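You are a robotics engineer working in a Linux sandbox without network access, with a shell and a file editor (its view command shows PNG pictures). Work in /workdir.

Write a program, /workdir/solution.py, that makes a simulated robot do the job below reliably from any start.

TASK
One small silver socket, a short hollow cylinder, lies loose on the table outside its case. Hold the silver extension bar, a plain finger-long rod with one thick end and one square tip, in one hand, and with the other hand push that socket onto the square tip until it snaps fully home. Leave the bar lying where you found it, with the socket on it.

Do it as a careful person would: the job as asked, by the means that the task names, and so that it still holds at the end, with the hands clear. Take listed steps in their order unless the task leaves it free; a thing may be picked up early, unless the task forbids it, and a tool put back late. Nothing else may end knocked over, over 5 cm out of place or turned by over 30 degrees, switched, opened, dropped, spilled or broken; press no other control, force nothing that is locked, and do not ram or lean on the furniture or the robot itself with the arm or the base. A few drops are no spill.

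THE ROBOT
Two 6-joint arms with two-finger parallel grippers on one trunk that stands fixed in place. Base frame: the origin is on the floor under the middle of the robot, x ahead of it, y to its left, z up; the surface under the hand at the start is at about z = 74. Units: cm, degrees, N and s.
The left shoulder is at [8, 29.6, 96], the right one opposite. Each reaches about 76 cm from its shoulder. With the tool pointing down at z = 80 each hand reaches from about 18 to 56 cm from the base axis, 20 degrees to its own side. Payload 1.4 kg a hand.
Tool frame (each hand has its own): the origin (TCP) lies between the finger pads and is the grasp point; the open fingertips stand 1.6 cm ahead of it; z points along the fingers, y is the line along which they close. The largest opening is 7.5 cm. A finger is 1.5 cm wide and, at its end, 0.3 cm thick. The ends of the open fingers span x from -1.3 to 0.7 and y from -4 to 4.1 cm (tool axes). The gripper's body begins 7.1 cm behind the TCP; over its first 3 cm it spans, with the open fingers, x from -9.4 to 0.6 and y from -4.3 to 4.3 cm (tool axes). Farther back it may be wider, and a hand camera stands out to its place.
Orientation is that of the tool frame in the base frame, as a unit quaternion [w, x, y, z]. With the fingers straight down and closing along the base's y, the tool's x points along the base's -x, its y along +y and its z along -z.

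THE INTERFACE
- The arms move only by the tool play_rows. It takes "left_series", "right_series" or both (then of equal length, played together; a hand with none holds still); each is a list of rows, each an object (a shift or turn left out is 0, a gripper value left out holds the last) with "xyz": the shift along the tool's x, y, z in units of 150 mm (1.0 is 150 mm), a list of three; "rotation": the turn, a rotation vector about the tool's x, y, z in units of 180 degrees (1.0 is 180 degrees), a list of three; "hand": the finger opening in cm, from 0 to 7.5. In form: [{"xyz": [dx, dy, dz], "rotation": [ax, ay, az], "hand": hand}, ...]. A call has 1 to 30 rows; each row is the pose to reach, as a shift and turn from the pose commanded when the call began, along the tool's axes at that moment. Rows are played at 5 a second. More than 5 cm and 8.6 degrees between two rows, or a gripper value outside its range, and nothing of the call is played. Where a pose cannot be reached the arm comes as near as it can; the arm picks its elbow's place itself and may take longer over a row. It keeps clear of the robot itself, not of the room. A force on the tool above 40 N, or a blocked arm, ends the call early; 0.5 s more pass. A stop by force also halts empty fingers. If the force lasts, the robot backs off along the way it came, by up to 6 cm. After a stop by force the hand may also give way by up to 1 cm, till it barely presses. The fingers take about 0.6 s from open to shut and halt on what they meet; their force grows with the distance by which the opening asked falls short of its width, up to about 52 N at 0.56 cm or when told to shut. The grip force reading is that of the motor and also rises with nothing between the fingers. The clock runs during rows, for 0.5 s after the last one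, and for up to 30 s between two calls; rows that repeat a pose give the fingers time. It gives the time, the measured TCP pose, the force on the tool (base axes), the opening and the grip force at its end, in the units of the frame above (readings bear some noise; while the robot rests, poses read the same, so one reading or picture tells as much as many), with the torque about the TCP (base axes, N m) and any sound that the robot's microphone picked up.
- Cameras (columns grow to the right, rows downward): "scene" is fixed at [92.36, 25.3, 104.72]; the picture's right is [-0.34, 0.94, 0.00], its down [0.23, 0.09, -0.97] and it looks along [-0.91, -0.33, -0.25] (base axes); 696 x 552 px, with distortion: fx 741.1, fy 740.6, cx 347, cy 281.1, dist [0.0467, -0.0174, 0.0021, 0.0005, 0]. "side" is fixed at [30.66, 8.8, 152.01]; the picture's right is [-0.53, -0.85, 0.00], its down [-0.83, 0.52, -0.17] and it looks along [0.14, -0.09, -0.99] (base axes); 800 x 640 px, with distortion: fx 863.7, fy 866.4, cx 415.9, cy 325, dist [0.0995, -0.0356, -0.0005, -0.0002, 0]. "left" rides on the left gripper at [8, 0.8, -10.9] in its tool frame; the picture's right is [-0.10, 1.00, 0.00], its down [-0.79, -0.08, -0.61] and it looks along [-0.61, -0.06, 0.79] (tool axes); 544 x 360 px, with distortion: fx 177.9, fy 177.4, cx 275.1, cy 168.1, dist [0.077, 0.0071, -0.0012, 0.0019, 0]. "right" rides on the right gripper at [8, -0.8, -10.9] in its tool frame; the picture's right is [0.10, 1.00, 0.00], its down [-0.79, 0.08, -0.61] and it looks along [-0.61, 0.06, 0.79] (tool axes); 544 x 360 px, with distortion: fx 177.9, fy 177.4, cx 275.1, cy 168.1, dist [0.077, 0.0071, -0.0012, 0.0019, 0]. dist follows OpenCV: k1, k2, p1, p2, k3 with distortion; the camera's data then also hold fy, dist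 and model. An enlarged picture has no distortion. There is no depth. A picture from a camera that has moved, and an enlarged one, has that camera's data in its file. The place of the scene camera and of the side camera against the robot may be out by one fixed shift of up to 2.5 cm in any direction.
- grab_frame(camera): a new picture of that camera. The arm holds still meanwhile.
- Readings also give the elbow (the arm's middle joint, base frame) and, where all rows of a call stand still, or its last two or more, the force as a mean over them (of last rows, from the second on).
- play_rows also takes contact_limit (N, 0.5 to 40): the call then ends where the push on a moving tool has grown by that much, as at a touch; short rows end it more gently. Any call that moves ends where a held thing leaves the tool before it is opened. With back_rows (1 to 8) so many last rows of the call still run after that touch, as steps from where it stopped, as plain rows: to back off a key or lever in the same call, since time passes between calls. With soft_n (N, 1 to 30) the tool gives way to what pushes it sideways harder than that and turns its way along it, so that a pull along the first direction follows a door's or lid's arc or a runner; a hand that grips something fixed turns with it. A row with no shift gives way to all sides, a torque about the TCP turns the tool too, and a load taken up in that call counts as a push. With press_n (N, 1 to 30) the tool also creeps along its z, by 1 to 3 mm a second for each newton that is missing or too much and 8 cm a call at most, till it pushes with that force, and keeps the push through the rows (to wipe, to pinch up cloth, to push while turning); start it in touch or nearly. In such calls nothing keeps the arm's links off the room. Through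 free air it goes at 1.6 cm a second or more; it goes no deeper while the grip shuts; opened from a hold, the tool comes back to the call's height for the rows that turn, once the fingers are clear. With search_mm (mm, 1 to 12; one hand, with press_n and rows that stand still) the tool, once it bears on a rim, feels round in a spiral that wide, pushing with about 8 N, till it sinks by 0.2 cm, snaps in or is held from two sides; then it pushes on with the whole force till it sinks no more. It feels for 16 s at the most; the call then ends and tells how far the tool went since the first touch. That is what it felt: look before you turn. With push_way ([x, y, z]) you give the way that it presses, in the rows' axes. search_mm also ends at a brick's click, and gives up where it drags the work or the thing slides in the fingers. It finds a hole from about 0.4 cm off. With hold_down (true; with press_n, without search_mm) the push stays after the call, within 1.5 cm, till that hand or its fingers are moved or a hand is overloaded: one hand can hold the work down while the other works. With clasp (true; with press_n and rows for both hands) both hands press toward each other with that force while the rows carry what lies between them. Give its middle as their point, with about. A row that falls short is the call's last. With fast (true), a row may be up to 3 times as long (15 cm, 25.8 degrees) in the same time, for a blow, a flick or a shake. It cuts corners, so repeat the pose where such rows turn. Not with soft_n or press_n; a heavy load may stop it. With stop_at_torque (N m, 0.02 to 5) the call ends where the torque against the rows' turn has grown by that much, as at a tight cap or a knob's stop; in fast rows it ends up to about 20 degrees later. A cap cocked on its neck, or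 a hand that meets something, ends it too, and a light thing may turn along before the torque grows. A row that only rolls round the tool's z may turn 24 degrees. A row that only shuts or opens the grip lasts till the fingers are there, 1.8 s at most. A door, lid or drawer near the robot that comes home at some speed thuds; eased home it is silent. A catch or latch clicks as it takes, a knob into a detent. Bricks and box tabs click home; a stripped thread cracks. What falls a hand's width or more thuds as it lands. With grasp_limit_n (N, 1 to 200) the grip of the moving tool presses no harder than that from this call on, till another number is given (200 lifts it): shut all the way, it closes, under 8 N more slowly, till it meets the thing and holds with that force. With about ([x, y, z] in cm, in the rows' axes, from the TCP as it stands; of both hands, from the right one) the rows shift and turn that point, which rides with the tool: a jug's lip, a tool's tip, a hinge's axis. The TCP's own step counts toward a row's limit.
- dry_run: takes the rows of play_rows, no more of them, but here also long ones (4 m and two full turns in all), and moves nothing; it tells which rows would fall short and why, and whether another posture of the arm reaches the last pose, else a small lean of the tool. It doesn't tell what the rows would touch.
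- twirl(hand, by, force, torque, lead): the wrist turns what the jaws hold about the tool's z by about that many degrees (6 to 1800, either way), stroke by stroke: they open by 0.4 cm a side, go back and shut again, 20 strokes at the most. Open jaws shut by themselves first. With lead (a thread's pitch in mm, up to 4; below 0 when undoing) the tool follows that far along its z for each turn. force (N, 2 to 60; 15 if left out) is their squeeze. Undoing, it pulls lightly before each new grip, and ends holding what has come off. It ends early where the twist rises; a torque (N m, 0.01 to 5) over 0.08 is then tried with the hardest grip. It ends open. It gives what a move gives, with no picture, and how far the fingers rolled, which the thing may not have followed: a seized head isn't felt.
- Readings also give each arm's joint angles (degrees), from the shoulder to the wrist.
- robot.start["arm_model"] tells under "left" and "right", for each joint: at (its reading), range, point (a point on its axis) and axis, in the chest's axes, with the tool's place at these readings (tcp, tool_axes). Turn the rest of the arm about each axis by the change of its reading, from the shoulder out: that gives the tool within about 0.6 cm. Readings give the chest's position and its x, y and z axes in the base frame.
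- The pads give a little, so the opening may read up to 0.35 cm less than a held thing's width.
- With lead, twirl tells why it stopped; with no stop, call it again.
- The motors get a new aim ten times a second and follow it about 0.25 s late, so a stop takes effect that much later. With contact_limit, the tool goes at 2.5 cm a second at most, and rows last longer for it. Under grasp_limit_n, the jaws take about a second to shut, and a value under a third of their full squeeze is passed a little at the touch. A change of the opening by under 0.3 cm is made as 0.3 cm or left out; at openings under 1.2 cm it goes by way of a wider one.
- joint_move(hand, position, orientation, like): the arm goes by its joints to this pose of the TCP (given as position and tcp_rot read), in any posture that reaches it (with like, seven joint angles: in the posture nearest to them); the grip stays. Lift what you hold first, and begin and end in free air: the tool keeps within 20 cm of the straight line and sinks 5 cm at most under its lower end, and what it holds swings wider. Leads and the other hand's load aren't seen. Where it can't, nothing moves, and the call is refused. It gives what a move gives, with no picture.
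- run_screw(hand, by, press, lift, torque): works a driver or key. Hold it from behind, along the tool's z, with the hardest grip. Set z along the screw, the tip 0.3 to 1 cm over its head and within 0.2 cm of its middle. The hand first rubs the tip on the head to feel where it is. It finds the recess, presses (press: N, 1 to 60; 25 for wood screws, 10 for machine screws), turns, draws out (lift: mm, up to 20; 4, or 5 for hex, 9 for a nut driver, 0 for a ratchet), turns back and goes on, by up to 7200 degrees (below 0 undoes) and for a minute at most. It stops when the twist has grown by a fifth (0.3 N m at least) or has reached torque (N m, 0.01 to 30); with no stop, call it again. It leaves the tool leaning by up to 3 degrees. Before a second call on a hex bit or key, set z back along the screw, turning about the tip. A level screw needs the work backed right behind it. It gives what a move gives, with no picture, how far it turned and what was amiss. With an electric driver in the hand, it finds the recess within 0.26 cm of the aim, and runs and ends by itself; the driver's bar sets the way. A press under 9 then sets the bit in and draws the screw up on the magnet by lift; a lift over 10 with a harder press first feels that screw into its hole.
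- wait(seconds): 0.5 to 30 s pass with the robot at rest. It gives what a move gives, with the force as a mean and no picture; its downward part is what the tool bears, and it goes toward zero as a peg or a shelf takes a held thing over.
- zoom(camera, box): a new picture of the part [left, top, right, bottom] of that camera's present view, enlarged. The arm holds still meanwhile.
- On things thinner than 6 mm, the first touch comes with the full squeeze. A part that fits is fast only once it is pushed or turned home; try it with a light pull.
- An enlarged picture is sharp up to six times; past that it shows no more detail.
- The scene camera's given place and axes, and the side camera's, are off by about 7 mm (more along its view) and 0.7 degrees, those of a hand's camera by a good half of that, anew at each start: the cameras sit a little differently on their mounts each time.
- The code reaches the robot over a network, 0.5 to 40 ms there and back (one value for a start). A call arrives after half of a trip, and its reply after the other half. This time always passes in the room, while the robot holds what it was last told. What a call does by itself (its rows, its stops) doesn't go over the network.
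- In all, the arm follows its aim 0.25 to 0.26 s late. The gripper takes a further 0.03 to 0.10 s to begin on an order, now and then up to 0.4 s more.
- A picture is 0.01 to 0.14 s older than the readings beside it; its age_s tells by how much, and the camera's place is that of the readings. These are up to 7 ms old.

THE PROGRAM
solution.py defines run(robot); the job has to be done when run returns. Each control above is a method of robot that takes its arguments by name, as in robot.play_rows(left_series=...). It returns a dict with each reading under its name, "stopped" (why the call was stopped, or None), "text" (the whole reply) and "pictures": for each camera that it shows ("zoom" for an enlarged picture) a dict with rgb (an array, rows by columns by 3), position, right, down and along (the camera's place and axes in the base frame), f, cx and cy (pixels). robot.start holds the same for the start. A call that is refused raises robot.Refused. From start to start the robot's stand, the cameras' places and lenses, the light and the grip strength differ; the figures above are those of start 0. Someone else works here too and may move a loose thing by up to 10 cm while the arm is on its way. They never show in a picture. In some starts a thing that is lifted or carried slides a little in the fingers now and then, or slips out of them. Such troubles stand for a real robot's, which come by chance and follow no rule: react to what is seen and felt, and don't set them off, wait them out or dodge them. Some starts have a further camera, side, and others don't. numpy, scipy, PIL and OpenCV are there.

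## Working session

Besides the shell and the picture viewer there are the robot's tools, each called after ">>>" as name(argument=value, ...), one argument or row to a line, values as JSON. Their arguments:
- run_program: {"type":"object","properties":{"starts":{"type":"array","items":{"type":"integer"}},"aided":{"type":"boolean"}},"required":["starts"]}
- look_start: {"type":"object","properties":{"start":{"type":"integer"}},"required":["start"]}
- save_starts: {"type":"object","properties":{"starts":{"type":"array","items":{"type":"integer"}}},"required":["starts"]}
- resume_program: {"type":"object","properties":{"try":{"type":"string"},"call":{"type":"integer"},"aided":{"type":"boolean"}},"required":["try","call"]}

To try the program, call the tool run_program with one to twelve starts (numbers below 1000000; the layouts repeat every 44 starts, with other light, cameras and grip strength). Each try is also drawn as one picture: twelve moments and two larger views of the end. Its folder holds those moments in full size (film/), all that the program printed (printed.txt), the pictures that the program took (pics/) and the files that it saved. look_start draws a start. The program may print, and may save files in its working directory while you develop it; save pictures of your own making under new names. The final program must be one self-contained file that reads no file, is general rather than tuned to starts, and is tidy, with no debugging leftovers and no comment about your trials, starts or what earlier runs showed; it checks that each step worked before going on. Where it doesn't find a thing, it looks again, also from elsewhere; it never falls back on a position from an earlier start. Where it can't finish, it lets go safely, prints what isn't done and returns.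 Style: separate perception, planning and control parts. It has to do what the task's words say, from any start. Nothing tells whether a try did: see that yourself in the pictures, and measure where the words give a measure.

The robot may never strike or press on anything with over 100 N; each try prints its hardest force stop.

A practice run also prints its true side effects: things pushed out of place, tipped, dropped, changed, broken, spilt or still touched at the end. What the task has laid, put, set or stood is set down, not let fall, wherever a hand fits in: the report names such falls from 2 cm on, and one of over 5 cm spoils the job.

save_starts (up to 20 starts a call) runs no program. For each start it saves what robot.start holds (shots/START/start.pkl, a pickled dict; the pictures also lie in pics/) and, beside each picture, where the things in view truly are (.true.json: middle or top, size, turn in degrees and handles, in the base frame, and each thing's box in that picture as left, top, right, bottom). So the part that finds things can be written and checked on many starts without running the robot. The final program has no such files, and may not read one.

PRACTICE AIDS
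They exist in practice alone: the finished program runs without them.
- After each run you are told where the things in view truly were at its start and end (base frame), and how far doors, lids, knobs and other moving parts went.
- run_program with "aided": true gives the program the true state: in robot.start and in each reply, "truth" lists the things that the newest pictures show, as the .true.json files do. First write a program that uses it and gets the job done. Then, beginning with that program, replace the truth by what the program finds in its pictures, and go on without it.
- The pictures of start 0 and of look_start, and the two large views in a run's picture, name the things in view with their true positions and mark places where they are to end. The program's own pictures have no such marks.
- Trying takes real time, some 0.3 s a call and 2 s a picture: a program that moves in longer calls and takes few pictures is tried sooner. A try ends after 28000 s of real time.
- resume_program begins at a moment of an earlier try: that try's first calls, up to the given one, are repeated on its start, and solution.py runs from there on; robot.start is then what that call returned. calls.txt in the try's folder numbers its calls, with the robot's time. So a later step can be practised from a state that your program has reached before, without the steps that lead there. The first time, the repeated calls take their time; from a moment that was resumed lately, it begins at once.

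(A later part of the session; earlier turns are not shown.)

View /tmp/a.png

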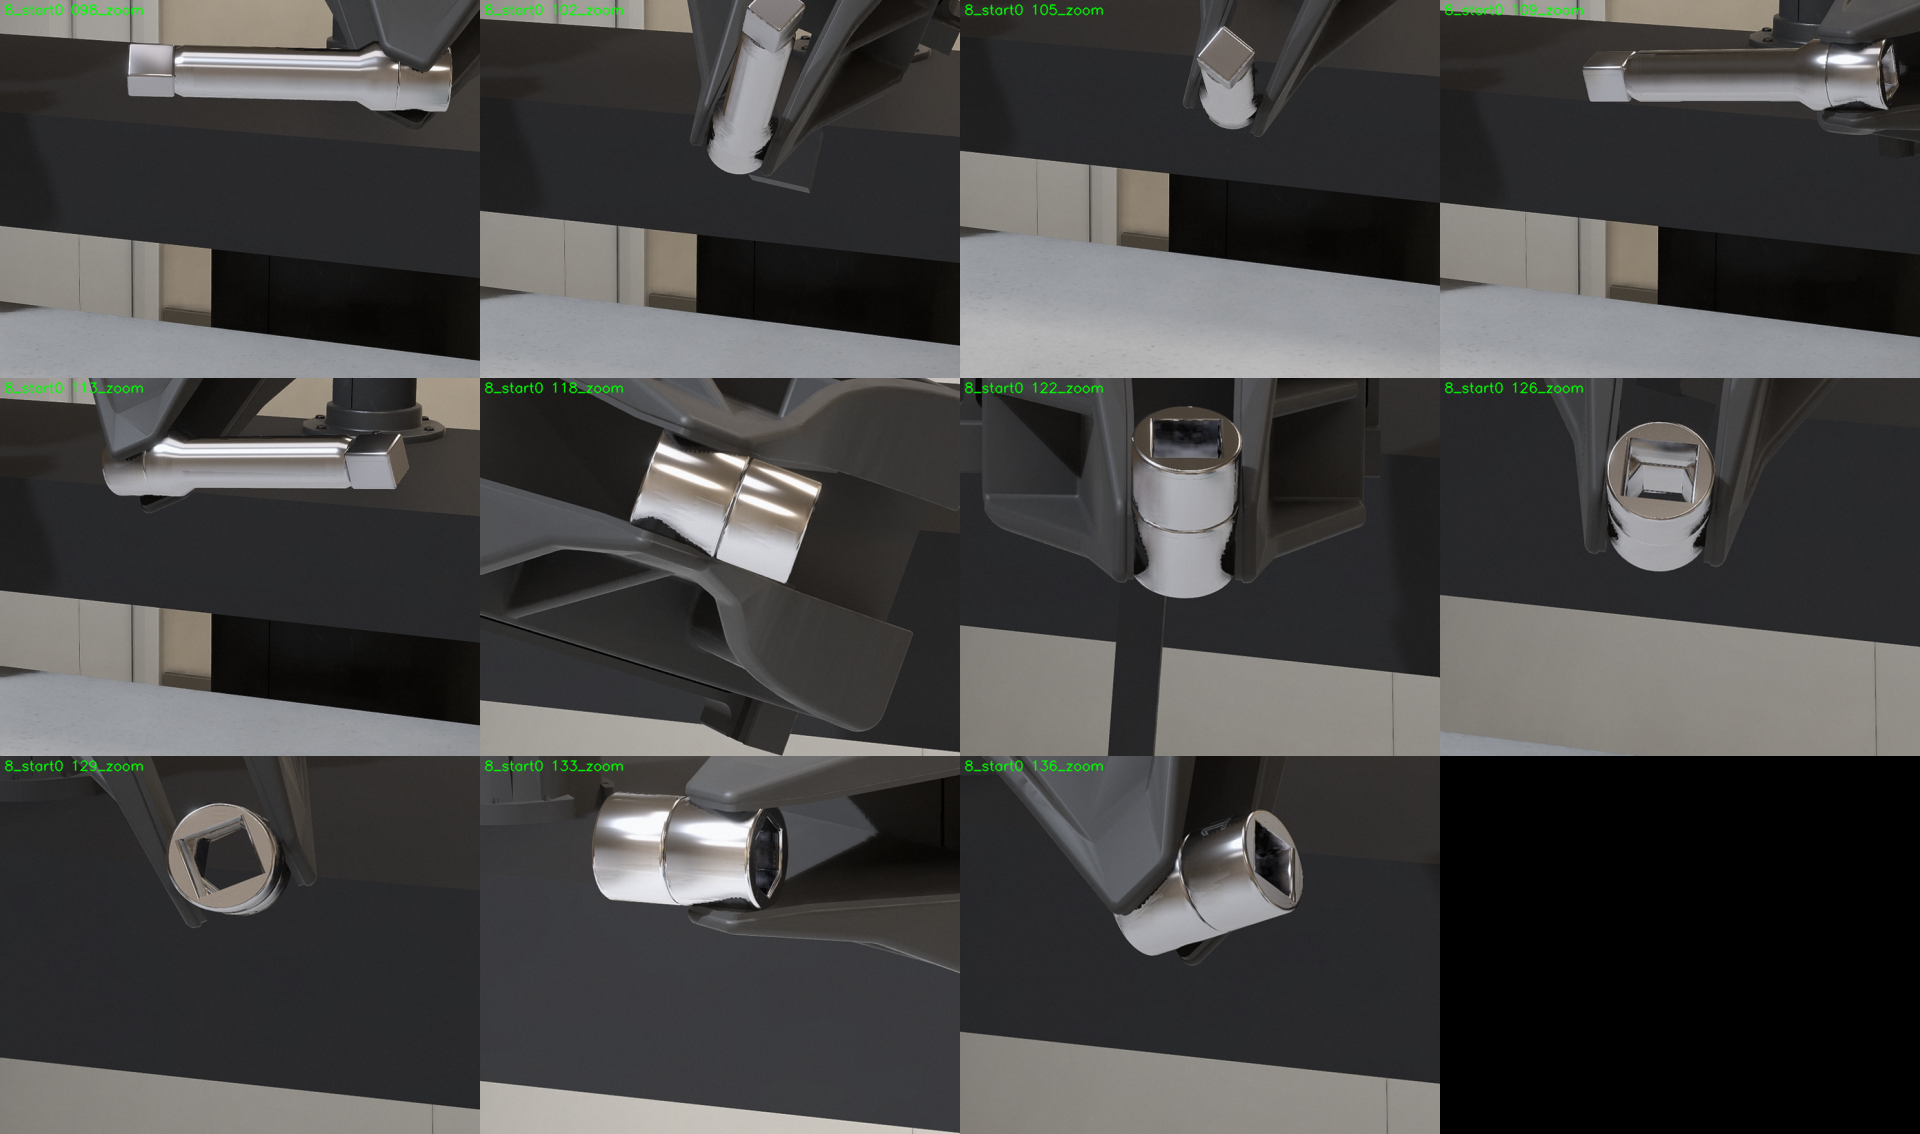

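```bash
cd /workdir; ls; ls dev; wc -l dev/*.py; cat dev/kin.py dev/base.py
```

```text
dev
mont.py
pics
runs
shots
solution.py
start0
summ.py
a1.py
a2.py
a3.pkl
a3.py
a4.py
a5.py
a6.py
a7.py
base.py
ctl.py
e1.py
e2.py
e3.py
e4.py
fit.py
fit2.py
kin.py
m.py
plot.py
res.py
t1.py
t2.py
   19 dev/a1.py
   14 dev/a2.py
   20 dev/a3.py
   18 dev/a4.py
   27 dev/a5.py
   17 dev/a6.py
   16 dev/a7.py
   45 dev/base.py
  129 dev/ctl.py
   15 dev/e1.py
   27 dev/e2.py
   19 dev/e3.py
   21 dev/e4.py
  120 dev/fit.py
   62 dev/fit2.py
   51 dev/kin.py
    8 dev/m.py
   15 dev/plot.py
   12 dev/res.py
   17 dev/t1.py
   15 dev/t2.py
  687 total
import numpy as np, pickle
from scipy.spatial.transform import Rotation as Rot
def rot(v): return Rot.from_rotvec(v).as_matrix()
def unit(v): v=np.asarray(v,float); return v/np.linalg.norm(v)
def T(R=np.eye(3),p=(0,0,0)):
    M=np.eye(4); M[:3,:3]=R; M[:3,3]=p; return M
def axrot(a,t):
    K=np.array([[0,-a[2],a[1]],[a[2],0,-a[0]],[-a[1],a[0],0]])
    return np.eye(3)+np.sin(t)*K+(1-np.cos(t))*K@K
class Arm:
    def __init__(s,start,hand):
        m=start['arm_model'][hand]
        s.idx=[i for i,a in enumerate(m['axis']) if np.linalg.norm(a)>0.5]
        C=T(np.array(start['chest axes']).T,start['chest position'])
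        s.at=np.radians([m['at'][i] for i in s.idx])
        s.rng=np.radians([m['range'][i] for i in s.idx])
        s.pt=[C[:3,:3]@m['point'][i]+C[:3,3] for i in s.idx]
        s.ax=[unit(C[:3,:3]@m['axis'][i]) for i in s.idx]
        u,_,vt=np.linalg.svd(np.array(m['tool_axes']).T)
        s.tool=C@T(u@vt,m['tcp'])
    def fk(s,q,full=False):
        M=np.eye(4); P=[];A=[]
        for p,a,d in zip(s.pt,s.ax,q-s.at):
            P.append(M[:3,:3]@p+M[:3,3]);A.append(M[:3,:3]@a)
            R=axrot(a,d); M=M@T(R,p-R@p)
        M=M@s.tool
        return (M,np.array(P),np.array(A)) if full else M
    def jac(s,q):
        M,P,A=s.fk(q,True)
        return M,np.vstack([np.cross(A,M[:3,3]-P).T,A.T])
    def ik(s,G,q=None,n=60):
        q=s.at.copy() if q is None else q.copy()
        W=np.array([1,1,1,20,20,20.])
        for _ in range(n):
            M,J=s.jac(q)
            e=np.r_[G[:3,3]-M[:3,3],Rot.from_matrix(G[:3,:3]@M[:3,:3].T).as_rotvec()]*W
            if np.linalg.norm(e)<0.01: break
            J=J*W[:,None]
            d=np.linalg.solve(J.T@J+1.0*np.eye(6),J.T@e)
            d*=min(1,0.4/np.abs(d).max())
            q=np.clip(q+d,s.rng[:,0],s.rng[:,1])
        return q,np.linalg.norm(e)
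    def margin(s,q): return np.degrees(np.minimum(q-s.rng[:,0],s.rng[:,1]-q).min())
def grasp_R(d,tilt,side,roll=0):
    """d horizontal object direction; side=+1: d on tool +x side; tilt>0 fingers lean along d"""
    d=unit(d); dn=np.array([0,0,-1.])
    dn=rot(d*np.radians(roll))@dn
    t=np.radians(tilt)
    z=np.cos(t)*dn+np.sin(t)*d
    x=side*(np.cos(t)*d-np.sin(t)*dn)
    return np.c_[x,np.cross(z,x),z]
class Rig:
    def __init__(s,robot):
        s.robot=robot; s.last=robot.start; s.log=[]
        s.arm={h:Arm(robot.start,h) for h in ('left','right')} if 'arm_model' in robot.start else None
        s.cmd={h:s.pose(h) for h in ('left','right')}
    def pose(s,h):
        w,x,y,z=s.last[h+'_tcp_rot']
        return T(Rot.from_quat([x,y,z,w]).as_matrix(),s.last[h+'_position'])
    def q(s,h):
        return np.radians(np.array(s.last[h+'_joint angles'])[s.arm[h].idx])
    def note(s,r,tag=None):
        s.last=r
        s.log.append(dict(tag=tag,cmd={h:s.cmd[h].copy() for h in s.cmd},r={k:v for k,v in r.items() if k not in('pictures','truth')}))
        return r
    def jmove(s,h,G,tag=None):
        x,y,z,w=Rot.from_matrix(G[:3,:3]).as_quat()
        r=s.robot.joint_move(hand=h,position=[float(v) for v in G[:3,3]],orientation=[float(v) for v in (w,x,y,z)])
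        s.cmd[h]=G.copy()
        return s.note(r,tag)
    def play(s,paths,hand=None,tag=None,**kw):
        args={}
        for h,P in paths.items():
            inv=np.linalg.inv(s.cmd[h]); rows=[]
            for G in P:
                D=inv@G
                row={'xyz':(D[:3,3]/15).tolist(),'rotation':(Rot.from_matrix(D[:3,:3]).as_rotvec()/np.pi).tolist()}
                if hand and h in hand: row['hand']=float(hand[h])
                rows.append(row)
            args[h+'_series']=rows
        r=s.robot.play_rows(**args,**kw)
        for h,P in paths.items(): s.cmd[h]=P[-1].copy()
        return s.note(r,tag)
    def go(s,goals,hand=None,step=3.,deg=7.,hold=1,tag=None,**kw):
        n=1
        for h,G in goals.items():
            D=np.linalg.inv(s.cmd[h])@G
            n=max(n,int(np.ceil(max(np.linalg.norm(D[:3,3])/step,np.degrees(Rot.from_matrix(D[:3,:3]).magnitude())/deg))))
        paths={}
        for h,G in goals.items():
            A=s.cmd[h]; v=Rot.from_matrix(A[:3,:3].T@G[:3,:3]).as_rotvec()
            paths[h]=[T(A[:3,:3]@rot(v*k/n),A[:3,3]+(G[:3,3]-A[:3,3])*k/n) for k in range(1,n+1)]+[G]*hold
        for i in range(0,n+hold,30):
            r=s.play({h:P[i:i+30] for h,P in paths.items()},hand,tag,**kw)
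            if r['stopped']: print('STOP',r['stopped']); break
        return r
```

```bash
cd /workdir; cat dev/fit.py dev/fit2.py
```

```text
import cv2
class View:
    def __init__(s,pic,pose=None):
        s.rgb=pic['rgb']; s.f,s.cx,s.cy=pic['f'],pic['cx'],pic['cy']
        R=np.c_[pic['right'],pic['down'],pic['along']]; u,_,vt=np.linalg.svd(R)
        s.pose=T(u@vt,pic['position']) if pose is None else pose
        im=np.sqrt(cv2.GaussianBlur(s.rgb.astype(np.float32),(0,0),1.0)+10)*16
        gx=cv2.Sobel(im,-1,1,0,scale=1/8); gy=cv2.Sobel(im,-1,0,1,scale=1/8)
        xx,yy,xy=(gx*gx).mean(2),(gy*gy).mean(2),(gx*gy).mean(2)
        c,sn=xx-yy,2*xy; e=np.hypot(c,sn)+1e-9; m=np.sqrt(e); c/=e; sn/=e
        floor=max(0.8,3*np.percentile(m,30))
        w=m/(floor+0.6*m+0.9*cv2.GaussianBlur(m,(0,0),3))
        s.field=np.dstack([w*c,w*sn,w*(c*c-sn*sn),w*2*c*sn]).astype(np.float32); s.blur={}
    def edges(s,sig):
        if sig not in s.blur: s.blur[sig]=cv2.GaussianBlur(s.field,(0,0),sig)*np.float32(np.sqrt(1+sig*sig/4)) if sig else s.field
        return s.blur[sig]
    def pixel(s,P):
        return P[...,:2]/P[...,2:]*s.f+[s.cx,s.cy]
def ring(r,z,n=32):
    a=np.arange(n)*2*np.pi/n
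    return np.c_[r*np.cos(a),r*np.sin(a),np.full(n,z)],np.c_[-np.sin(a),np.cos(a),0*a]
def line(a,b,n):
    a=np.array(a,float);b=np.array(b,float); t=(np.arange(n)[:,None]+.5)/n
    return a+(b-a)*t,np.tile(unit(b-a),(n,1))
def corners(half,z,k):
    a=(np.arange(k)+.5)*2*np.pi/k; r=half/np.cos(np.pi/k)
    return np.c_[r*np.cos(a),r*np.sin(a),np.full(k,z)]
def polygon(half,z,k,n):
    c=corners(half,z,k); return [line(c[i-1],c[i],n) for i in range(k)]
class Part:
    def __init__(s,name,profile,rings,holes,tip=None):
        s.name=name; s.profile=np.array(profile,float); s.rings=rings; s.holes=holes; s.tip=tip
        s.length=tip[2] if tip else s.profile[-1,0]
    def inside(s,P,eps=0.025):
        z=P[...,2]; r=np.interp(z,s.profile[:,0],s.profile[:,1])
        m=(z>eps)&(z<s.profile[-1,0]-eps)&(np.hypot(P[...,0],P[...,1])<r-eps)
        if s.tip: m|=(z>s.tip[1])&(z<s.tip[2]-eps)&(np.abs(P[...,:2]).max(-1)<s.tip[0]-eps)
        return m
    def outline(s,eye,blockers=()):
        E=[]
        for i,(z,r,w) in enumerate(s.rings): E.append((*ring(r,z),w,0,f'ring{i}'))
        az=np.arctan2(eye[1],eye[0]); D=np.hypot(eye[0],eye[1])
        for i,((z0,r0),(z1,r1)) in enumerate(zip(s.profile[:-1],s.profile[1:])):
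            c=(r0+(r1-r0)/(z1-z0)*(eye[2]-z0))/D
            if abs(c)<1 and z1-z0>0.12:
                for sg in (1,-1):
                    a=az+sg*np.arccos(c); u=np.array([np.cos(a),np.sin(a),0])
                    E.append((*line(u*r0+[0,0,z0],u*r1+[0,0,z1],max(1,int((z1-z0)/0.2))),0.6,0,f'sil{i}'))
        for i,(z,half,k) in enumerate(s.holes): E+=[(*e,1.3,1,f'hole{i}') for e in polygon(half,z,k,24//k)]
        if s.tip:
            h,z0,z1=s.tip
            E+=[(*e,1.3,1,'tipend') for e in polygon(h,z1,4,6)]+[(*e,0.7,1,'tipback') for e in polygon(h,z0,4,5)]
            E+=[(*line(a,b,5),1.,1,'tipside') for a,b in zip(corners(h,z0,4),corners(h,z1,4))]
        P=np.vstack([e[0] for e in E]); Tn=np.vstack([e[1] for e in E])
        w,sq,g=[np.concatenate([[e[k]]*len(e[0]) for e in E]) for k in (2,3,4)]
        ray=eye-P; ray/=np.linalg.norm(ray,axis=1)[:,None]
        Q=P[:,None]+ray[:,None]*np.r_[0.06,0.1,np.arange(0.2,3,0.12),np.arange(3,12,0.25)][:,None]
        hid=s.inside(Q).any(1)
        for b in blockers: hid|=b(Q).any(1)
        w=w*np.linalg.norm(np.cross(Tn,ray),axis=1)**0.5
        k=~hid
        return P[k],Tn[k],w[k],sq[k].astype(bool),g[k]
def make_bar(R=.825,r=.6,zg=1.27,z1=1.75,z2=2.15,z3=6.33,z4=6.45,h=.47,hh=.488,R0=.81):
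    return Part('bar',[(0,R),(z1,R),(z2,r),(z3,r),(z4,r-.12)],[(0,R0,1.),(zg,R,.7)],[(0,hh,4)],(h,z4,7.5))
def make_sock(R=.8,R2=.81,zg=1.38,hx=.53,hh=.486,R0=.775,Rg=.78,R3=.79):
    return Part('socket',[(0,R),(zg-.05,R),(zg+.05,R2),(2.5,R2)],[(0,R0,1.),(zg,Rg,.7),(2.5,R3,1.)],[(0,hx,6),(2.5,hh,4)])
def response(view,sig,P,Tn):
    """P,Tn in camera frame (...,3)"""
    uv=view.pixel(P).astype(np.float32)
    t=Tn[...,:2]-P[...,:2]/P[...,2:]*Tn[...,2:]
    n2=(t*t).sum(-1)+1e-12; c=(t[...,1]**2-t[...,0]**2)/n2; s=-2*t[...,0]*t[...,1]/n2
    F=cv2.remap(view.edges(sig),uv[...,0],uv[...,1],cv2.INTER_LINEAR)
    return 0.6*(F[...,0]*c+F[...,1]*s)+0.4*(F[...,2]*(c*c-s*s)+F[...,3]*2*c*s)
def vary(X,pivot,D):
    """poses varied by D=(shift in view axes, tilt about part x,y, roll); returns R (untwisted), p"""
    R=X[:3,:3]@Rot.from_rotvec(np.c_[D[:,3:5],0*D[:,0]]).as_matrix()
    c=X[:3,:3]@pivot+X[:3,3]; z=unit(c); x=unit(np.cross([0,1,0],z))
    p=c+D[:,:3]@np.array([x,np.cross(z,x),z])-R@pivot
    return R,p
def place(R,p,roll,P,Tn,sq):
    a=roll[:,None]*sq; c,s=np.cos(a),np.sin(a)
    tw=lambda V:np.stack([c*V[:,0]-s*V[:,1],s*V[:,0]+c*V[:,1],np.broadcast_to(V[:,2],c.shape)],-1)
    Rt=R.transpose(0,2,1)
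    return tw(P)@Rt+p[:,None],tw(Tn)@Rt
RNG=np.random.default_rng(0)
def fit(view,part,X,spread,pivot=None,blockers=None,sigs=(6,4,4,2.5,2.5,1.5,1.5,.8,.8,0,0,0),n=400):
    """X: part pose in camera frame"""
    pivot=np.array([0,0,part.length/2 if pivot is None else pivot])
    C=np.diag(np.array(spread,float)**2); 
    for it,sig in enumerate(sigs):
        eye=np.linalg.inv(X)[:3,3]
        P,Tn,w,sq,_=part.outline(eye,blockers(X) if blockers else ())
        if len(P)<5: return X,0.
        D=RNG.multivariate_normal(np.zeros(6),C,n); D[0]=0
        R,p=vary(X,pivot,D)
        sc=response(view,sig,*place(R,p,D[:,5],P,Tn,sq))@w/w.sum()
        top=np.argsort(-sc)[:n//10]; k=np.log(len(top)+.5)-np.log(np.arange(1,len(top)+1)); k/=k.sum()
        m=k@D[top]; E=D[top]-0.5*m
        C=0.25*C+0.75*(E.T*k)@E
        R,p=vary(X,pivot,m[None]); X=T(R[0]@rot([0,0,m[5]]),p[0])
    return X,score(view,part,X,blockers)
def score(view,part,X,blockers=None,sig=0):
    P,Tn,w,sq,_=part.outline(np.linalg.inv(X)[:3,3],blockers(X) if blockers else ())
    return float((response(view,sig,(P@X[:3,:3].T+X[:3,3])[None],(Tn@X[:3,:3].T)[None])@w)[0]/w.sum())
def draw(view,part,X,im=None,k=2,blockers=None,col=(0,255,0)):
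    if im is None: im=cv2.resize(view.rgb[:,:,::-1],None,fx=k,fy=k,interpolation=cv2.INTER_CUBIC)
    P,Tn,w,sq,_=part.outline(np.linalg.inv(X)[:3,3],blockers(X) if blockers else ())
    for u in view.pixel(P@X[:3,:3].T+X[:3,3]):
        cv2.circle(im,tuple(int(v) for v in ((u+.5)*k-.5)*16),16,col,-1,cv2.LINE_AA,4)
    return im
def axis_pose(p,d,roll=0):
    d=unit(d); x=unit(np.cross([0,0,1],d)); return T(np.c_[x,np.cross(d,x),d]@rot([0,0,roll]),p)
def load(f):
    import json
    j=json.load(open(f.replace('.png','.json'))); j={k:(np.array(v) if isinstance(v,list) else v) for k,v in j.items()}
    j['rgb']=cv2.imread(f)[:,:,::-1].copy(); return j
def crop(im,view,part,X,k=2,pad=25):
    u=view.pixel(np.array([[0,0,0],[0,0,part.length]])@X[:3,:3].T+X[:3,3]); r=view.f/X[2,3]*1+pad
    a=np.maximum((u.min(0)-r)*k,0).astype(int); b=((u.max(0)+r)*k).astype(int)
    return im[a[1]:b[1],a[0]:b[0]]
def project(view,X,P,Tn):
    """X (M,4,4) -> camera points, pixels, unit normals"""
    Rt=X[:,:3,:3].transpose(0,2,1); P=P@Rt+X[:,None,:3,3]; Tn=Tn@Rt
    t=Tn[...,:2]-P[...,:2]/P[...,2:]*Tn[...,2:]; t/=np.linalg.norm(t,axis=-1,keepdims=True)+1e-9
    return P,view.pixel(P),np.stack([-t[...,1],t[...,0]],-1)
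def strength(view,sig,uv,n):
    c=n[...,0]**2-n[...,1]**2; s=2*n[...,0]*n[...,1]
    m=uv.reshape(-1,uv.shape[-2],2).astype(np.float32)
    F=cv2.remap(view.edges(sig),m,None,cv2.INTER_LINEAR).reshape(uv.shape[:-1]+(4,))
    return 0.6*(F[...,0]*c+F[...,1]*s)+0.4*(F[...,2]*(c*c-s*s)+F[...,3]*2*c*s)
def nudge(X,pivot,D):
    R=Rot.from_rotvec(D[:,3:]).as_matrix()@X[...,:3,:3]
    Y=np.tile(np.eye(4),(len(D),1,1)); Y[:,:3,:3]=R; Y[:,:3,3]=X[...,:3,:3]@pivot+X[...,:3,3]+D[:,:3]-R@pivot
    return Y
def offset(X,X0,pivot):
    return np.c_[X[:,:3,:3]@pivot+X[:,:3,3]-at(X0,pivot),Rot.from_matrix(X[:,:3,:3]@X0[:3,:3].T).as_rotvec()]
def spread(X,side,along,tilt,roll,depth=0):
    a=X[:3,2]; A=np.outer(a,a); v=unit(X[:3,3]); C=np.zeros((6,6))
    C[:3,:3]=side**2*(np.eye(3)-A)+along**2*A+depth**2*np.outer(v,v); C[3:,3:]=np.radians(tilt)**2*(np.eye(3)-A)+np.radians(roll)**2*A
    return C
def climb(view,edges,X,X0,prior,pivot,widths):
    P0,T0,w=edges; o=np.linspace(-2,2,9)
    for wd in widths:
        P,uv,n=project(view,X,P0,T0)
        r=strength(view,0 if wd<2.5 else 1.5 if wd<5 else 4,uv[:,None]+(wd*o)[:,None,None]*n[:,None],n[:,None])
        r=np.maximum(r,0)**3*np.exp(-o*o/2)[:,None]; a=r.sum(1)+1e-9; t=wd*(r*o[:,None]).sum(1)/a
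        g=np.concatenate([n,-(n*P[...,:2]).sum(-1,keepdims=True)/P[...,2:]],-1)*view.f/P[...,2:]
        J=np.concatenate([g,np.cross(P-(X[:,:3,:3]@pivot+X[:,:3,3])[:,None],g)],-1)
        Jw=(J*(w*a/(a+.15))[...,None]).transpose(0,2,1)/(2.0*wd)**2
        H=Jw@J
        D=np.linalg.solve(H+prior,1.5*Jw@t[...,None]-prior@offset(X,X0,pivot)[...,None])[...,0]
        X=nudge(X,pivot,D)
    return X,H
def rate(view,edges,X,sig=0):
    _,uv,n=project(view,X,edges[0],edges[1]); return strength(view,sig,uv,n)@edges[2]/edges[2].sum()
def search(view,part,X0,C,pivot=0.,blockers=None,rolls=(0,),chains=24):
    pivot=np.array([0,0,pivot]); prior=np.linalg.inv(C+1e-10*np.eye(6))
    def edges(X): return part.outline(inv(X)[:3,3],blockers(X) if blockers else ())[:3]
    def merit(E,X,sig):
        d=offset(X,X0,pivot); return rate(view,E,X,sig)-0.004*((d@prior)*d).sum(1)
    found=[]
    for roll in rolls:
        X1=X0@T(rot([0,0,roll])); E=edges(X1)
        if len(E[0])<8: continue
        z=at(X1,pivot); ray=unit(z); ex=unit(np.cross([0,1,0],ray)); B=np.c_[ex,np.cross(ray,ex)]
        st=4*z[2]/view.f; rad=2.5*np.sqrt(np.diag(B.T@C[:3,:3]@B)); n=(rad/st).astype(int)+1
        G=np.mgrid[-n[0]:n[0]+1,-n[1]:n[1]+1].reshape(2,-1).T*st@B.T
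        X=nudge(X1,pivot,np.c_[G,0*G]); sc=merit(E,X,4); X=X[np.argsort(-sc)[:12]]
        D=RNG.multivariate_normal(np.zeros(6),C,600); D[:,:3]=np.outer(D[:,:3]@ray,ray)+RNG.normal(0,min(st*.5,rad.min()/2.5),(600,2))@B.T
        D[:,3:]-=np.outer(D[:,3:]@X1[:3,2],X1[:3,2])*(len(rolls)>1); D[:12]=0
        X=nudge(X[np.arange(600)%len(X)],pivot,D); X=X[np.argsort(-merit(E,X,4))[:chains]]
        X,_=climb(view,E,X,X0,prior,pivot,(6,6,4,4,3,3,2,2))
        sc=merit(E,X,1.5); found+=[(sc[i],X[i]) for i in np.argsort(-sc)[:2]]
    best=(X0,0.,np.zeros((6,6)),-1)
    for _,X in sorted(found,key=lambda f:-f[0])[:3]:
        E=edges(X)
        if len(E[0])<8: continue
        D=RNG.multivariate_normal(np.zeros(6),np.linalg.inv(climb(view,E,X[None],X0,prior,pivot,(2,))[1][0]/40+prior),chains); D[0]=0
        X,H=climb(view,E,nudge(X,pivot,D),X0,prior,pivot,(2.4,2.4,2,2,1.5,1.5,1.2,1.2,1.2))
        sc=merit(E,X,0); i=sc.argmax()
        if sc[i]>best[3]: best=(X[i],float(rate(view,E,X[i:i+1])[0]),H[i],sc[i])
    return best[:3]
```

```bash
cd /workdir; cat dev/ctl.py dev/res.py dev/e3.py dev/e4.py dev/m.py
```

```text
HANDS=('left','right')
def inv(M): return T(M[:3,:3].T,-M[:3,:3].T@M[:3,3])
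def rvec(R): return Rot.from_matrix(R).as_rotvec()
def at(M,p): return np.asarray(p,float)@M[:3,:3].T+M[:3,3]
def up(G,h): return T(G[:3,:3],G[:3,3]+[0,0,h])
class Fingers:
    length=0.
    def __init__(s,width): s.w=width/2
    def outline(s,eye,blockers=()):
        E=[]
        for sg in (1,-1):
            E+=[line([.57,sg*(s.w+.36),1.3],[.57,sg*(s.w+.83),-1.1],14),line([-.7,sg*s.w,1.4],[-2.25,sg*s.w,-.3],12),
                line([.3,sg*s.w,1.6],[-.45,sg*s.w,1.6],4),line([.52,sg*(s.w+.08),1.55],[.52,sg*(s.w+.22),1.55],3)]
        P=np.vstack([e[0] for e in E]); n=len(P)
        return P,np.vstack([e[1] for e in E]),np.ones(n),np.zeros(n,bool),np.zeros(n)
    def inside(s,P,m=0.04):
        x,y,z=P[...,0],np.abs(P[...,1]),P[...,2]; back=1.6-z
        thick=.3+.195*back+.25*np.maximum(back-2.8,0)
        return (back>-m)&(x<.57+m)&(x>-.52-.91*back-m)&(y>s.w-m)&(y<s.w+thick+m)
class Robo(Rig):
    def __init__(s,robot,start=None):
        start=start or robot.start
        s.robot=robot; s.last=robot.start; s.log=[]
        s.arm={h:Arm(start,h) for h in HANDS}
        s.lens={h:{k:v for k,v in start['pictures'][h].items()} for h in HANDS}
        s.cmd={h:s.pose(h) for h in HANDS} if start is robot.start else None
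        s.mount={h:inv(s.pose(h))@View(start['pictures'][h]).pose for h in HANDS} if start is robot.start else None
        s.db={h:np.radians([[.2,.8,.3,.4,.4,.4]]*2)*[[-1],[1]] for h in HANDS}
    def joints(s,h):
        A=s.arm[h]; q=s.q(h); M,J=A.jac(q); G=s.pose(h)
        e=np.r_[G[:3,3]-M[:3,3],rvec(G[:3,:3]@M[:3,:3].T),np.zeros(6)]; W=1/np.r_[[.012]*3,[.0008]*3,[.0006]*6]
        return q+np.linalg.lstsq(np.vstack([J,np.eye(6)])*W[:,None],e*W,rcond=None)[0]
    def now(s,h): return s.arm[h].fk(s.joints(h))
    def step(s,h,G,poi,lever):
        A=s.arm[h]; q=s.joints(h); M,J=A.jac(q); p=at(M,poi)
        e=np.r_[at(G,poi)-p,rvec(G[:3,:3]@M[:3,:3].T)]
        J[:3]+=np.cross(J[3:].T,p-M[:3,3]).T
        W=np.r_[1,1,1,[lever]*3]
        dq=np.linalg.lstsq(np.vstack([J*W[:,None],.05*np.eye(6)]),np.r_[e*W,np.zeros(6)],rcond=None)[0]
        if abs(dq[1])<np.radians(.6):
            k=[0,2,3,4,5]; dq[1]=0
            dq[k]=np.linalg.lstsq(np.vstack([J[:,k]*W[:,None],.05*np.eye(5)]),np.r_[e*W,np.zeros(5)],rcond=None)[0]
        return q,dq,np.linalg.norm(e[:3]),np.degrees(np.linalg.norm(e[3:]))
    def settle(s,goals,poi=None,tol=.04,deg=1.,tries=8,lever=2.,verbose=False):
        hist=[]
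        for it in range(tries+1):
            aim={};plan={};errs=[]
            for h,G in goals.items():
                q,dq,ep,er=s.step(h,G,np.zeros(3) if poi is None else poi[h],lever); errs+=[round(float(ep),2),round(float(er),1)]
                if ep<tol and er<deg: continue
                move=np.abs(dq)>np.radians([.025,.025,.03,.05,.06,.12])
                qc=q+np.where(move,dq+s.db[h][(dq>0).astype(int),np.arange(6)],s.db[h].mean(0))
                aim[h]=s.arm[h].fk(qc); plan[h]=(q,dq,qc,move)
            hist.append(errs)
            if not aim or it==tries: break
            s.go(aim,hold=1,step=1.5,tag='settle')
            for h,(q,dq,qc,move) in plan.items():
                q2=s.joints(h)
                for j in np.where(move)[0]:
                    k=int(dq[j]>0); moved=(q2[j]-q[j])*np.sign(dq[j])>np.radians(.06)
                    new=qc[j]-q2[j] if moved else s.db[h][k,j]+np.sign(dq[j])*np.radians(.15)
                    s.db[h][k,j]+=0.5*(new-s.db[h][k,j])
        if verbose: print('settle',hist)
        return not aim
    def reach(s,goals,hand=None,**kw):
        r=s.go(goals,hand=hand,hold=1)
        return s.settle(goals,**kw)
    def look(s,h,pts,margin=1.,most=6.):
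        """zoom on points given in the tool frame"""
        L=s.lens[h]; P=at(inv(s.mount[h]),pts)
        K=np.array([[L['f'],0,L['cx']],[0,L['fy'],L['cy']],[0,0,1]])
        uv=cv2.projectPoints(P,np.zeros(3),np.zeros(3),K,np.asarray(L['dist'],float))[0][:,0]
        m=(margin*L['f']/P[:,2])[:,None]; lo=(uv-m).min(0); hi=(uv+m).max(0)
        size=np.array(L['rgb'].shape[1::-1],float); half=size/2*np.clip(((hi-lo)/size).max(),1/most,1)
        c=np.clip((lo+hi)/2,half,size-half)
        r=s.robot.zoom(camera=h,box=[float(v) for v in np.r_[c-half,c+half]])
        v=View(r['pictures']['zoom'],s.mount[h].copy()); v.truth=r.get('truth'); return v
    def grip(s,h,w,rows=4,**kw):
        return s.play({h:[s.cmd[h]]*rows},hand={h:w},**kw)
def scan(view,part,X,radius,blockers=None,sig=4,pivot=None):
    P,Tn,w,sq,_=part.outline(np.linalg.inv(X)[:3,3],blockers(X) if blockers else ())
    st=sig*X[2,3]/view.f; n=int(radius/st)+1
    D=np.zeros(((2*n+1)**2,6)); D[:,:2]=np.mgrid[-n:n+1,-n:n+1].reshape(2,-1).T*st
    R,p=vary(X,np.array([0,0,part.length/2 if pivot is None else pivot]),D); sc=response(view,sig,*place(R,p,D[:,5],P,Tn,sq))@w/w.sum()
    i=sc.argmax(); return T(R[i],p[i]),sc[i]
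def locate(view,part,X,radius,depth,tilt,rolls=(0,),blockers=None,pivot=None,keep=3):
    C=[scan(view,part,X@T(rot([0,0,r])),radius,blockers,pivot=pivot) for r in rolls]; C.sort(key=lambda c:-c[1])
    C=(C*keep)[:keep]
    F=[fit(view,part,c[0],[.05,.05,depth,tilt,tilt,.08],pivot,blockers,sigs=(4,4,2.5,2.5,1.5,1.5,.8,.8,0,0,0)) for c in C]
    return max(F,key=lambda f:f[1])
NPIC=[0]
def show(name,v,items):
    im=None
    for part,X,b in items: im=draw(v,part,X,im,blockers=b)
    NPIC[0]+=1; cv2.imwrite(f'o{NPIC[0]:02d}_{name}.png',im)
def calibrate(R,h):
    F=Fingers(R.last[h+'_width']); v=R.look(h,[[0,F.w,1.6],[0,-F.w,1.6],[0,0,-1.5]],1.3)
    X0=inv(R.mount[h]); best=[]
    for dz in (-.5,0,.5):
        X=X0.copy(); X[:3,3]+=dz*unit(X[:3,3]); X,_=scan(v,F,X,.9)
        best.append(fit(v,F,X,[.05,.05,.25,0,0,0],sigs=(4,2.5,2.5,1.5,.8,.8,0,0)))
    X,sc=max(best,key=lambda b:b[1]); print(h,'calib',(inv(X)[:3,3]-R.mount[h][:3,3]).round(2),round(sc,2)); R.mount[h]=inv(X); show('cal',v,[(F,X,None)])
def finger_block(F,cam):
    """cam: camera pose in the tool frame of the fingers"""
    return lambda X:[lambda Q,M=cam@X:F.inside(at(M,Q))]
def hold_pose(part,tilt,clear=.12):
    t=np.radians(tilt); d=np.array([-np.cos(t),0,np.sin(t)]); dn=np.array([np.sin(t),0,np.cos(t)])
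    return T(np.c_[np.cross([0,1,0],d),[0,1,0],d],np.array([.55,0,1.57])-dn*(part.profile[0,1]-clear)-d*.55)
def grasp_for(W,part,tilt):
    d=W[:3,2]; y=unit(np.cross([0,0,-1],-d)); 
    return T(np.c_[np.cross(y,d),y,d],W[:3,3])@inv(hold_pose(part,tilt))
def pick(R,h,part,W,tilt):
    sym=np.pi/2 if part.name=='bar' else np.pi/3
    R.go({h:up(grasp_for(W,part,tilt),9)},hand={h:7.5},hold=2); calibrate(R,h)
    for k,(z,w) in enumerate(((3.5,4.),(1.2,3.4),(.3,3.),(0,3.))):
        G=up(grasp_for(W,part,tilt),z)
        R.reach({h:G},hand={h:w},tol=.06 if k>1 else .15,deg=1.5,verbose=True)
        H=R.now(h); X=inv(H)@W
        v=R.look(h,at(X,[[0,0,0],[0,0,part.length]]),2.4 if k==0 else 1.5); b=finger_block(Fingers(R.last[h+'_width']),v.pose)
        Xc,sc=locate(v,part,inv(v.pose)@X,*((1.6,.5,.05,np.arange(6)*sym/6) if k==0 else (.4,.15,.02,(0,))),blockers=b)
        W=H@v.pose@Xc; show(part.name,v,[(part,Xc,b)])
        print(part.name,z,round(sc,2),W[:3,3].round(2),W[:3,2].round(3),np.degrees(np.arctan2(W[2,0],W[2,1])).round(1))
    X=inv(H)@W; print('before',(inv(hold_pose(part,tilt))@X).round(3)[:3].T.tolist())
    R.grip(h,0,6); print('width',R.last[h+'_width'],R.last[h+'_gripper_force'])
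    R.go({h:up(R.cmd[h],4)},step=1.5,hold=2)
    v=R.look(h,at(X,[[0,0,0],[0,0,part.length]]),1.5); b=finger_block(Fingers(R.last[h+'_width']),v.pose)
    Xc,sc=locate(v,part,inv(v.pose)@X,.4,.15,.04,np.arange(-2,3)*.15,blockers=b); show(part.name+'held',v,[(part,Xc,b)])
    X=v.pose@Xc; print('after',round(sc,2),(inv(hold_pose(part,tilt))@X).round(3)[:3].T.tolist())
    return X,W
def restore(robot,run,seed):
    st=pickle.load(open(f'/workdir/shots/{seed}/start.pkl','rb')); S=pickle.load(open(f'/workdir/runs/{run}/state.pkl','rb'))
    R=Robo(robot,st); R.mount=S['mount']; R.cmd=S['cmd']; R.db=S['db']
    if 'left_position' not in R.last: R.last=S['log'][-1]['r']
    return R,S,st
def proj(c,p):
    v=np.array(p)-c['position']; z=v@c['along']
    return c['cx']+c['f']*(v@c['right'])/z, c['cy']+c['f']*(v@c['down'])/z
def zoom_at(robot,cam,c,p,mag):
    u,v=proj(c,p); H,W=c['rgb'].shape[:2]; w,h=W/mag/2,H/mag/2
    u=np.clip(u,w,W-w); v=np.clip(v,h,H-h)
    return robot.zoom(camera=cam,box=[float(u-w),float(v-h),float(u+w),float(v+h)])
def run(robot):
    R=Robo(robot); bar=make_bar(); sock=make_sock()
    tr={t['name']:t for t in robot.start['truth']}
    Wb=axis_pose(np.array(tr['extension bar']['centre'])+[0,3.75,.13],[0,-1,-.035]); Ws=axis_pose(np.array(tr['10 mm socket']['centre'])-[1.25,0,0],[1,0,0])
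    R.go({'right':T(R.cmd['right'][:3,:3],[30,-24,95]),'left':T(R.cmd['left'][:3,:3],[35,20,95])})
    Xb,Wb=pick(R,'left',bar,Wb,32)
    R.go({'left':T(R.cmd['left'][:3,:3],[38,20,84])})
    Xs,Ws=pick(R,'right',sock,Ws,32)
    R.go({'right':T(R.cmd['right'][:3,:3],[36,-12,84])})
    M=np.array([34,-2,83.])
    GL=T(grasp_R((0,-1,0),32,-1,50)); GR=T(grasp_R((0,1,0),32,-1,30))
    for gap in (8,3.5):
        GL[:3,3]=M-GL[:3,:3]@at(Xb,[0,0,7.5]); GR[:3,3]=M-[0,gap,0]-GR[:3,:3]@at(Xs,[0,0,2.5])
        R.reach({'left':GL,'right':GR},verbose=True)
    for h,X,p in (('left',Xb,bar),('right',Xs,sock)):
        R.look(h,at(X,[[0,0,0],[0,0,p.length+6]]),1.2)
    robot.grab_frame(camera='scene')
    r=robot.zoom(camera='left',box=[240,130,300,220]); print(r['pictures']['zoom']['rgb'].shape,r['pictures']['zoom']['f'])
    pickle.dump(dict(mount=R.mount,cmd=R.cmd,db=R.db,Xb=Xb,Xs=Xs,Wb=Wb,log=R.log),open('state.pkl','wb'))
def run(robot):
    R,S,st=restore(robot,'007_start0',0); sc=st['pictures']['scene']; bar=make_bar(); sock=make_sock()
    home={'left':T(grasp_R((0,-1,0),32,-1,0),[35,25,98]),'right':T(grasp_R((0,1,0),32,-1,0),[35,-25,98])}
    R.go(home); out=[]
    for h,X,part,P in (('left',S['Xb'],bar,[58,13,96]),('right',S['Xs'],sock,[52,3,95])):
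        P=np.array(P,float); v=unit(sc['position']-P)
        for el,az in ((88,180),(90,135),(55,180),(25,170),(10,140),(115,170),(135,200),(150,120),(60,230)):
            el,az=np.radians([el,az]); H=hold_pose(part,32)
            e=H[:3,:3]@np.array([np.sin(el)*np.cos(az),np.sin(el)*np.sin(az),np.cos(el)])
            if abs((H[:3,:3]@[-1,0,0])[2]-0.85)>.1: e=H[:3,:3]@np.array([-np.sin(el)*np.cos(az),np.sin(el)*np.sin(az),np.cos(el)])
            R0=Rot.align_vectors([v],[e])[0].as_matrix(); c=at(X,[0,0,part.length/2]); best=None
            for a in np.arange(0,6.28,.26):
                Rm=rot(v*a)@R0; G=T(Rm,P-Rm@c); q,err=R.arm[h].ik(G)
                if err<.1 and (best is None or R.arm[h].margin(q)>best[0]): best=(R.arm[h].margin(q),G)
            if best is None or best[0]<3: print('no',h,np.degrees([el,az])); continue
            try: R.jmove(h,best[1])
            except robot.Refused as ex: print('refused',str(ex)[:80]); continue
            robot.wait(seconds=1); W=R.now(h)@X
            pic=zoom_at(robot,'scene',sc,at(W,[0,0,part.length/2])-[0,0,.8],3.2 if part is bar else 6)['pictures']['zoom']; out.append((part.name,pic,W))
        R.jmove(h,home[h])
    pickle.dump(out,open('views.pkl','wb'))
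import sys,glob,cv2,numpy as np,os
sys.path.append('/workdir'); from mont import montage
# usage: m.py cols width files...
cols=int(sys.argv[1]); w=int(sys.argv[2]); ims=[]
for f in sys.argv[3:]:
    im=cv2.imread(f); im=cv2.resize(im,(w,int(w*im.shape[0]/im.shape[1])),interpolation=cv2.INTER_AREA if w<im.shape[1] else cv2.INTER_CUBIC)
    cv2.putText(im,f.split('/')[-3][-8:]+' '+os.path.basename(f)[:-4] if f.count('/')>1 else f,(4,14),0,0.45,(0,255,0),1,cv2.LINE_AA); ims.append(im)
cv2.imwrite('/tmp/a.png',montage(ims,cols))
```

```bash
cd /workdir; ls runs/008_start0/pics/*.png; python3 dev/m.py 3 600 runs/008_start0/pics/*zoom.png
```

```text
runs/008_start0/pics/098_zoom.png
runs/008_start0/pics/102_zoom.png
runs/008_start0/pics/105_zoom.png
runs/008_start0/pics/109_zoom.png
runs/008_start0/pics/113_zoom.png
runs/008_start0/pics/118_zoom.png
runs/008_start0/pics/122_zoom.png
runs/008_start0/pics/126_zoom.png
runs/008_start0/pics/129_zoom.png
runs/008_start0/pics/133_zoom.png
runs/008_start0/pics/136_zoom.png
```

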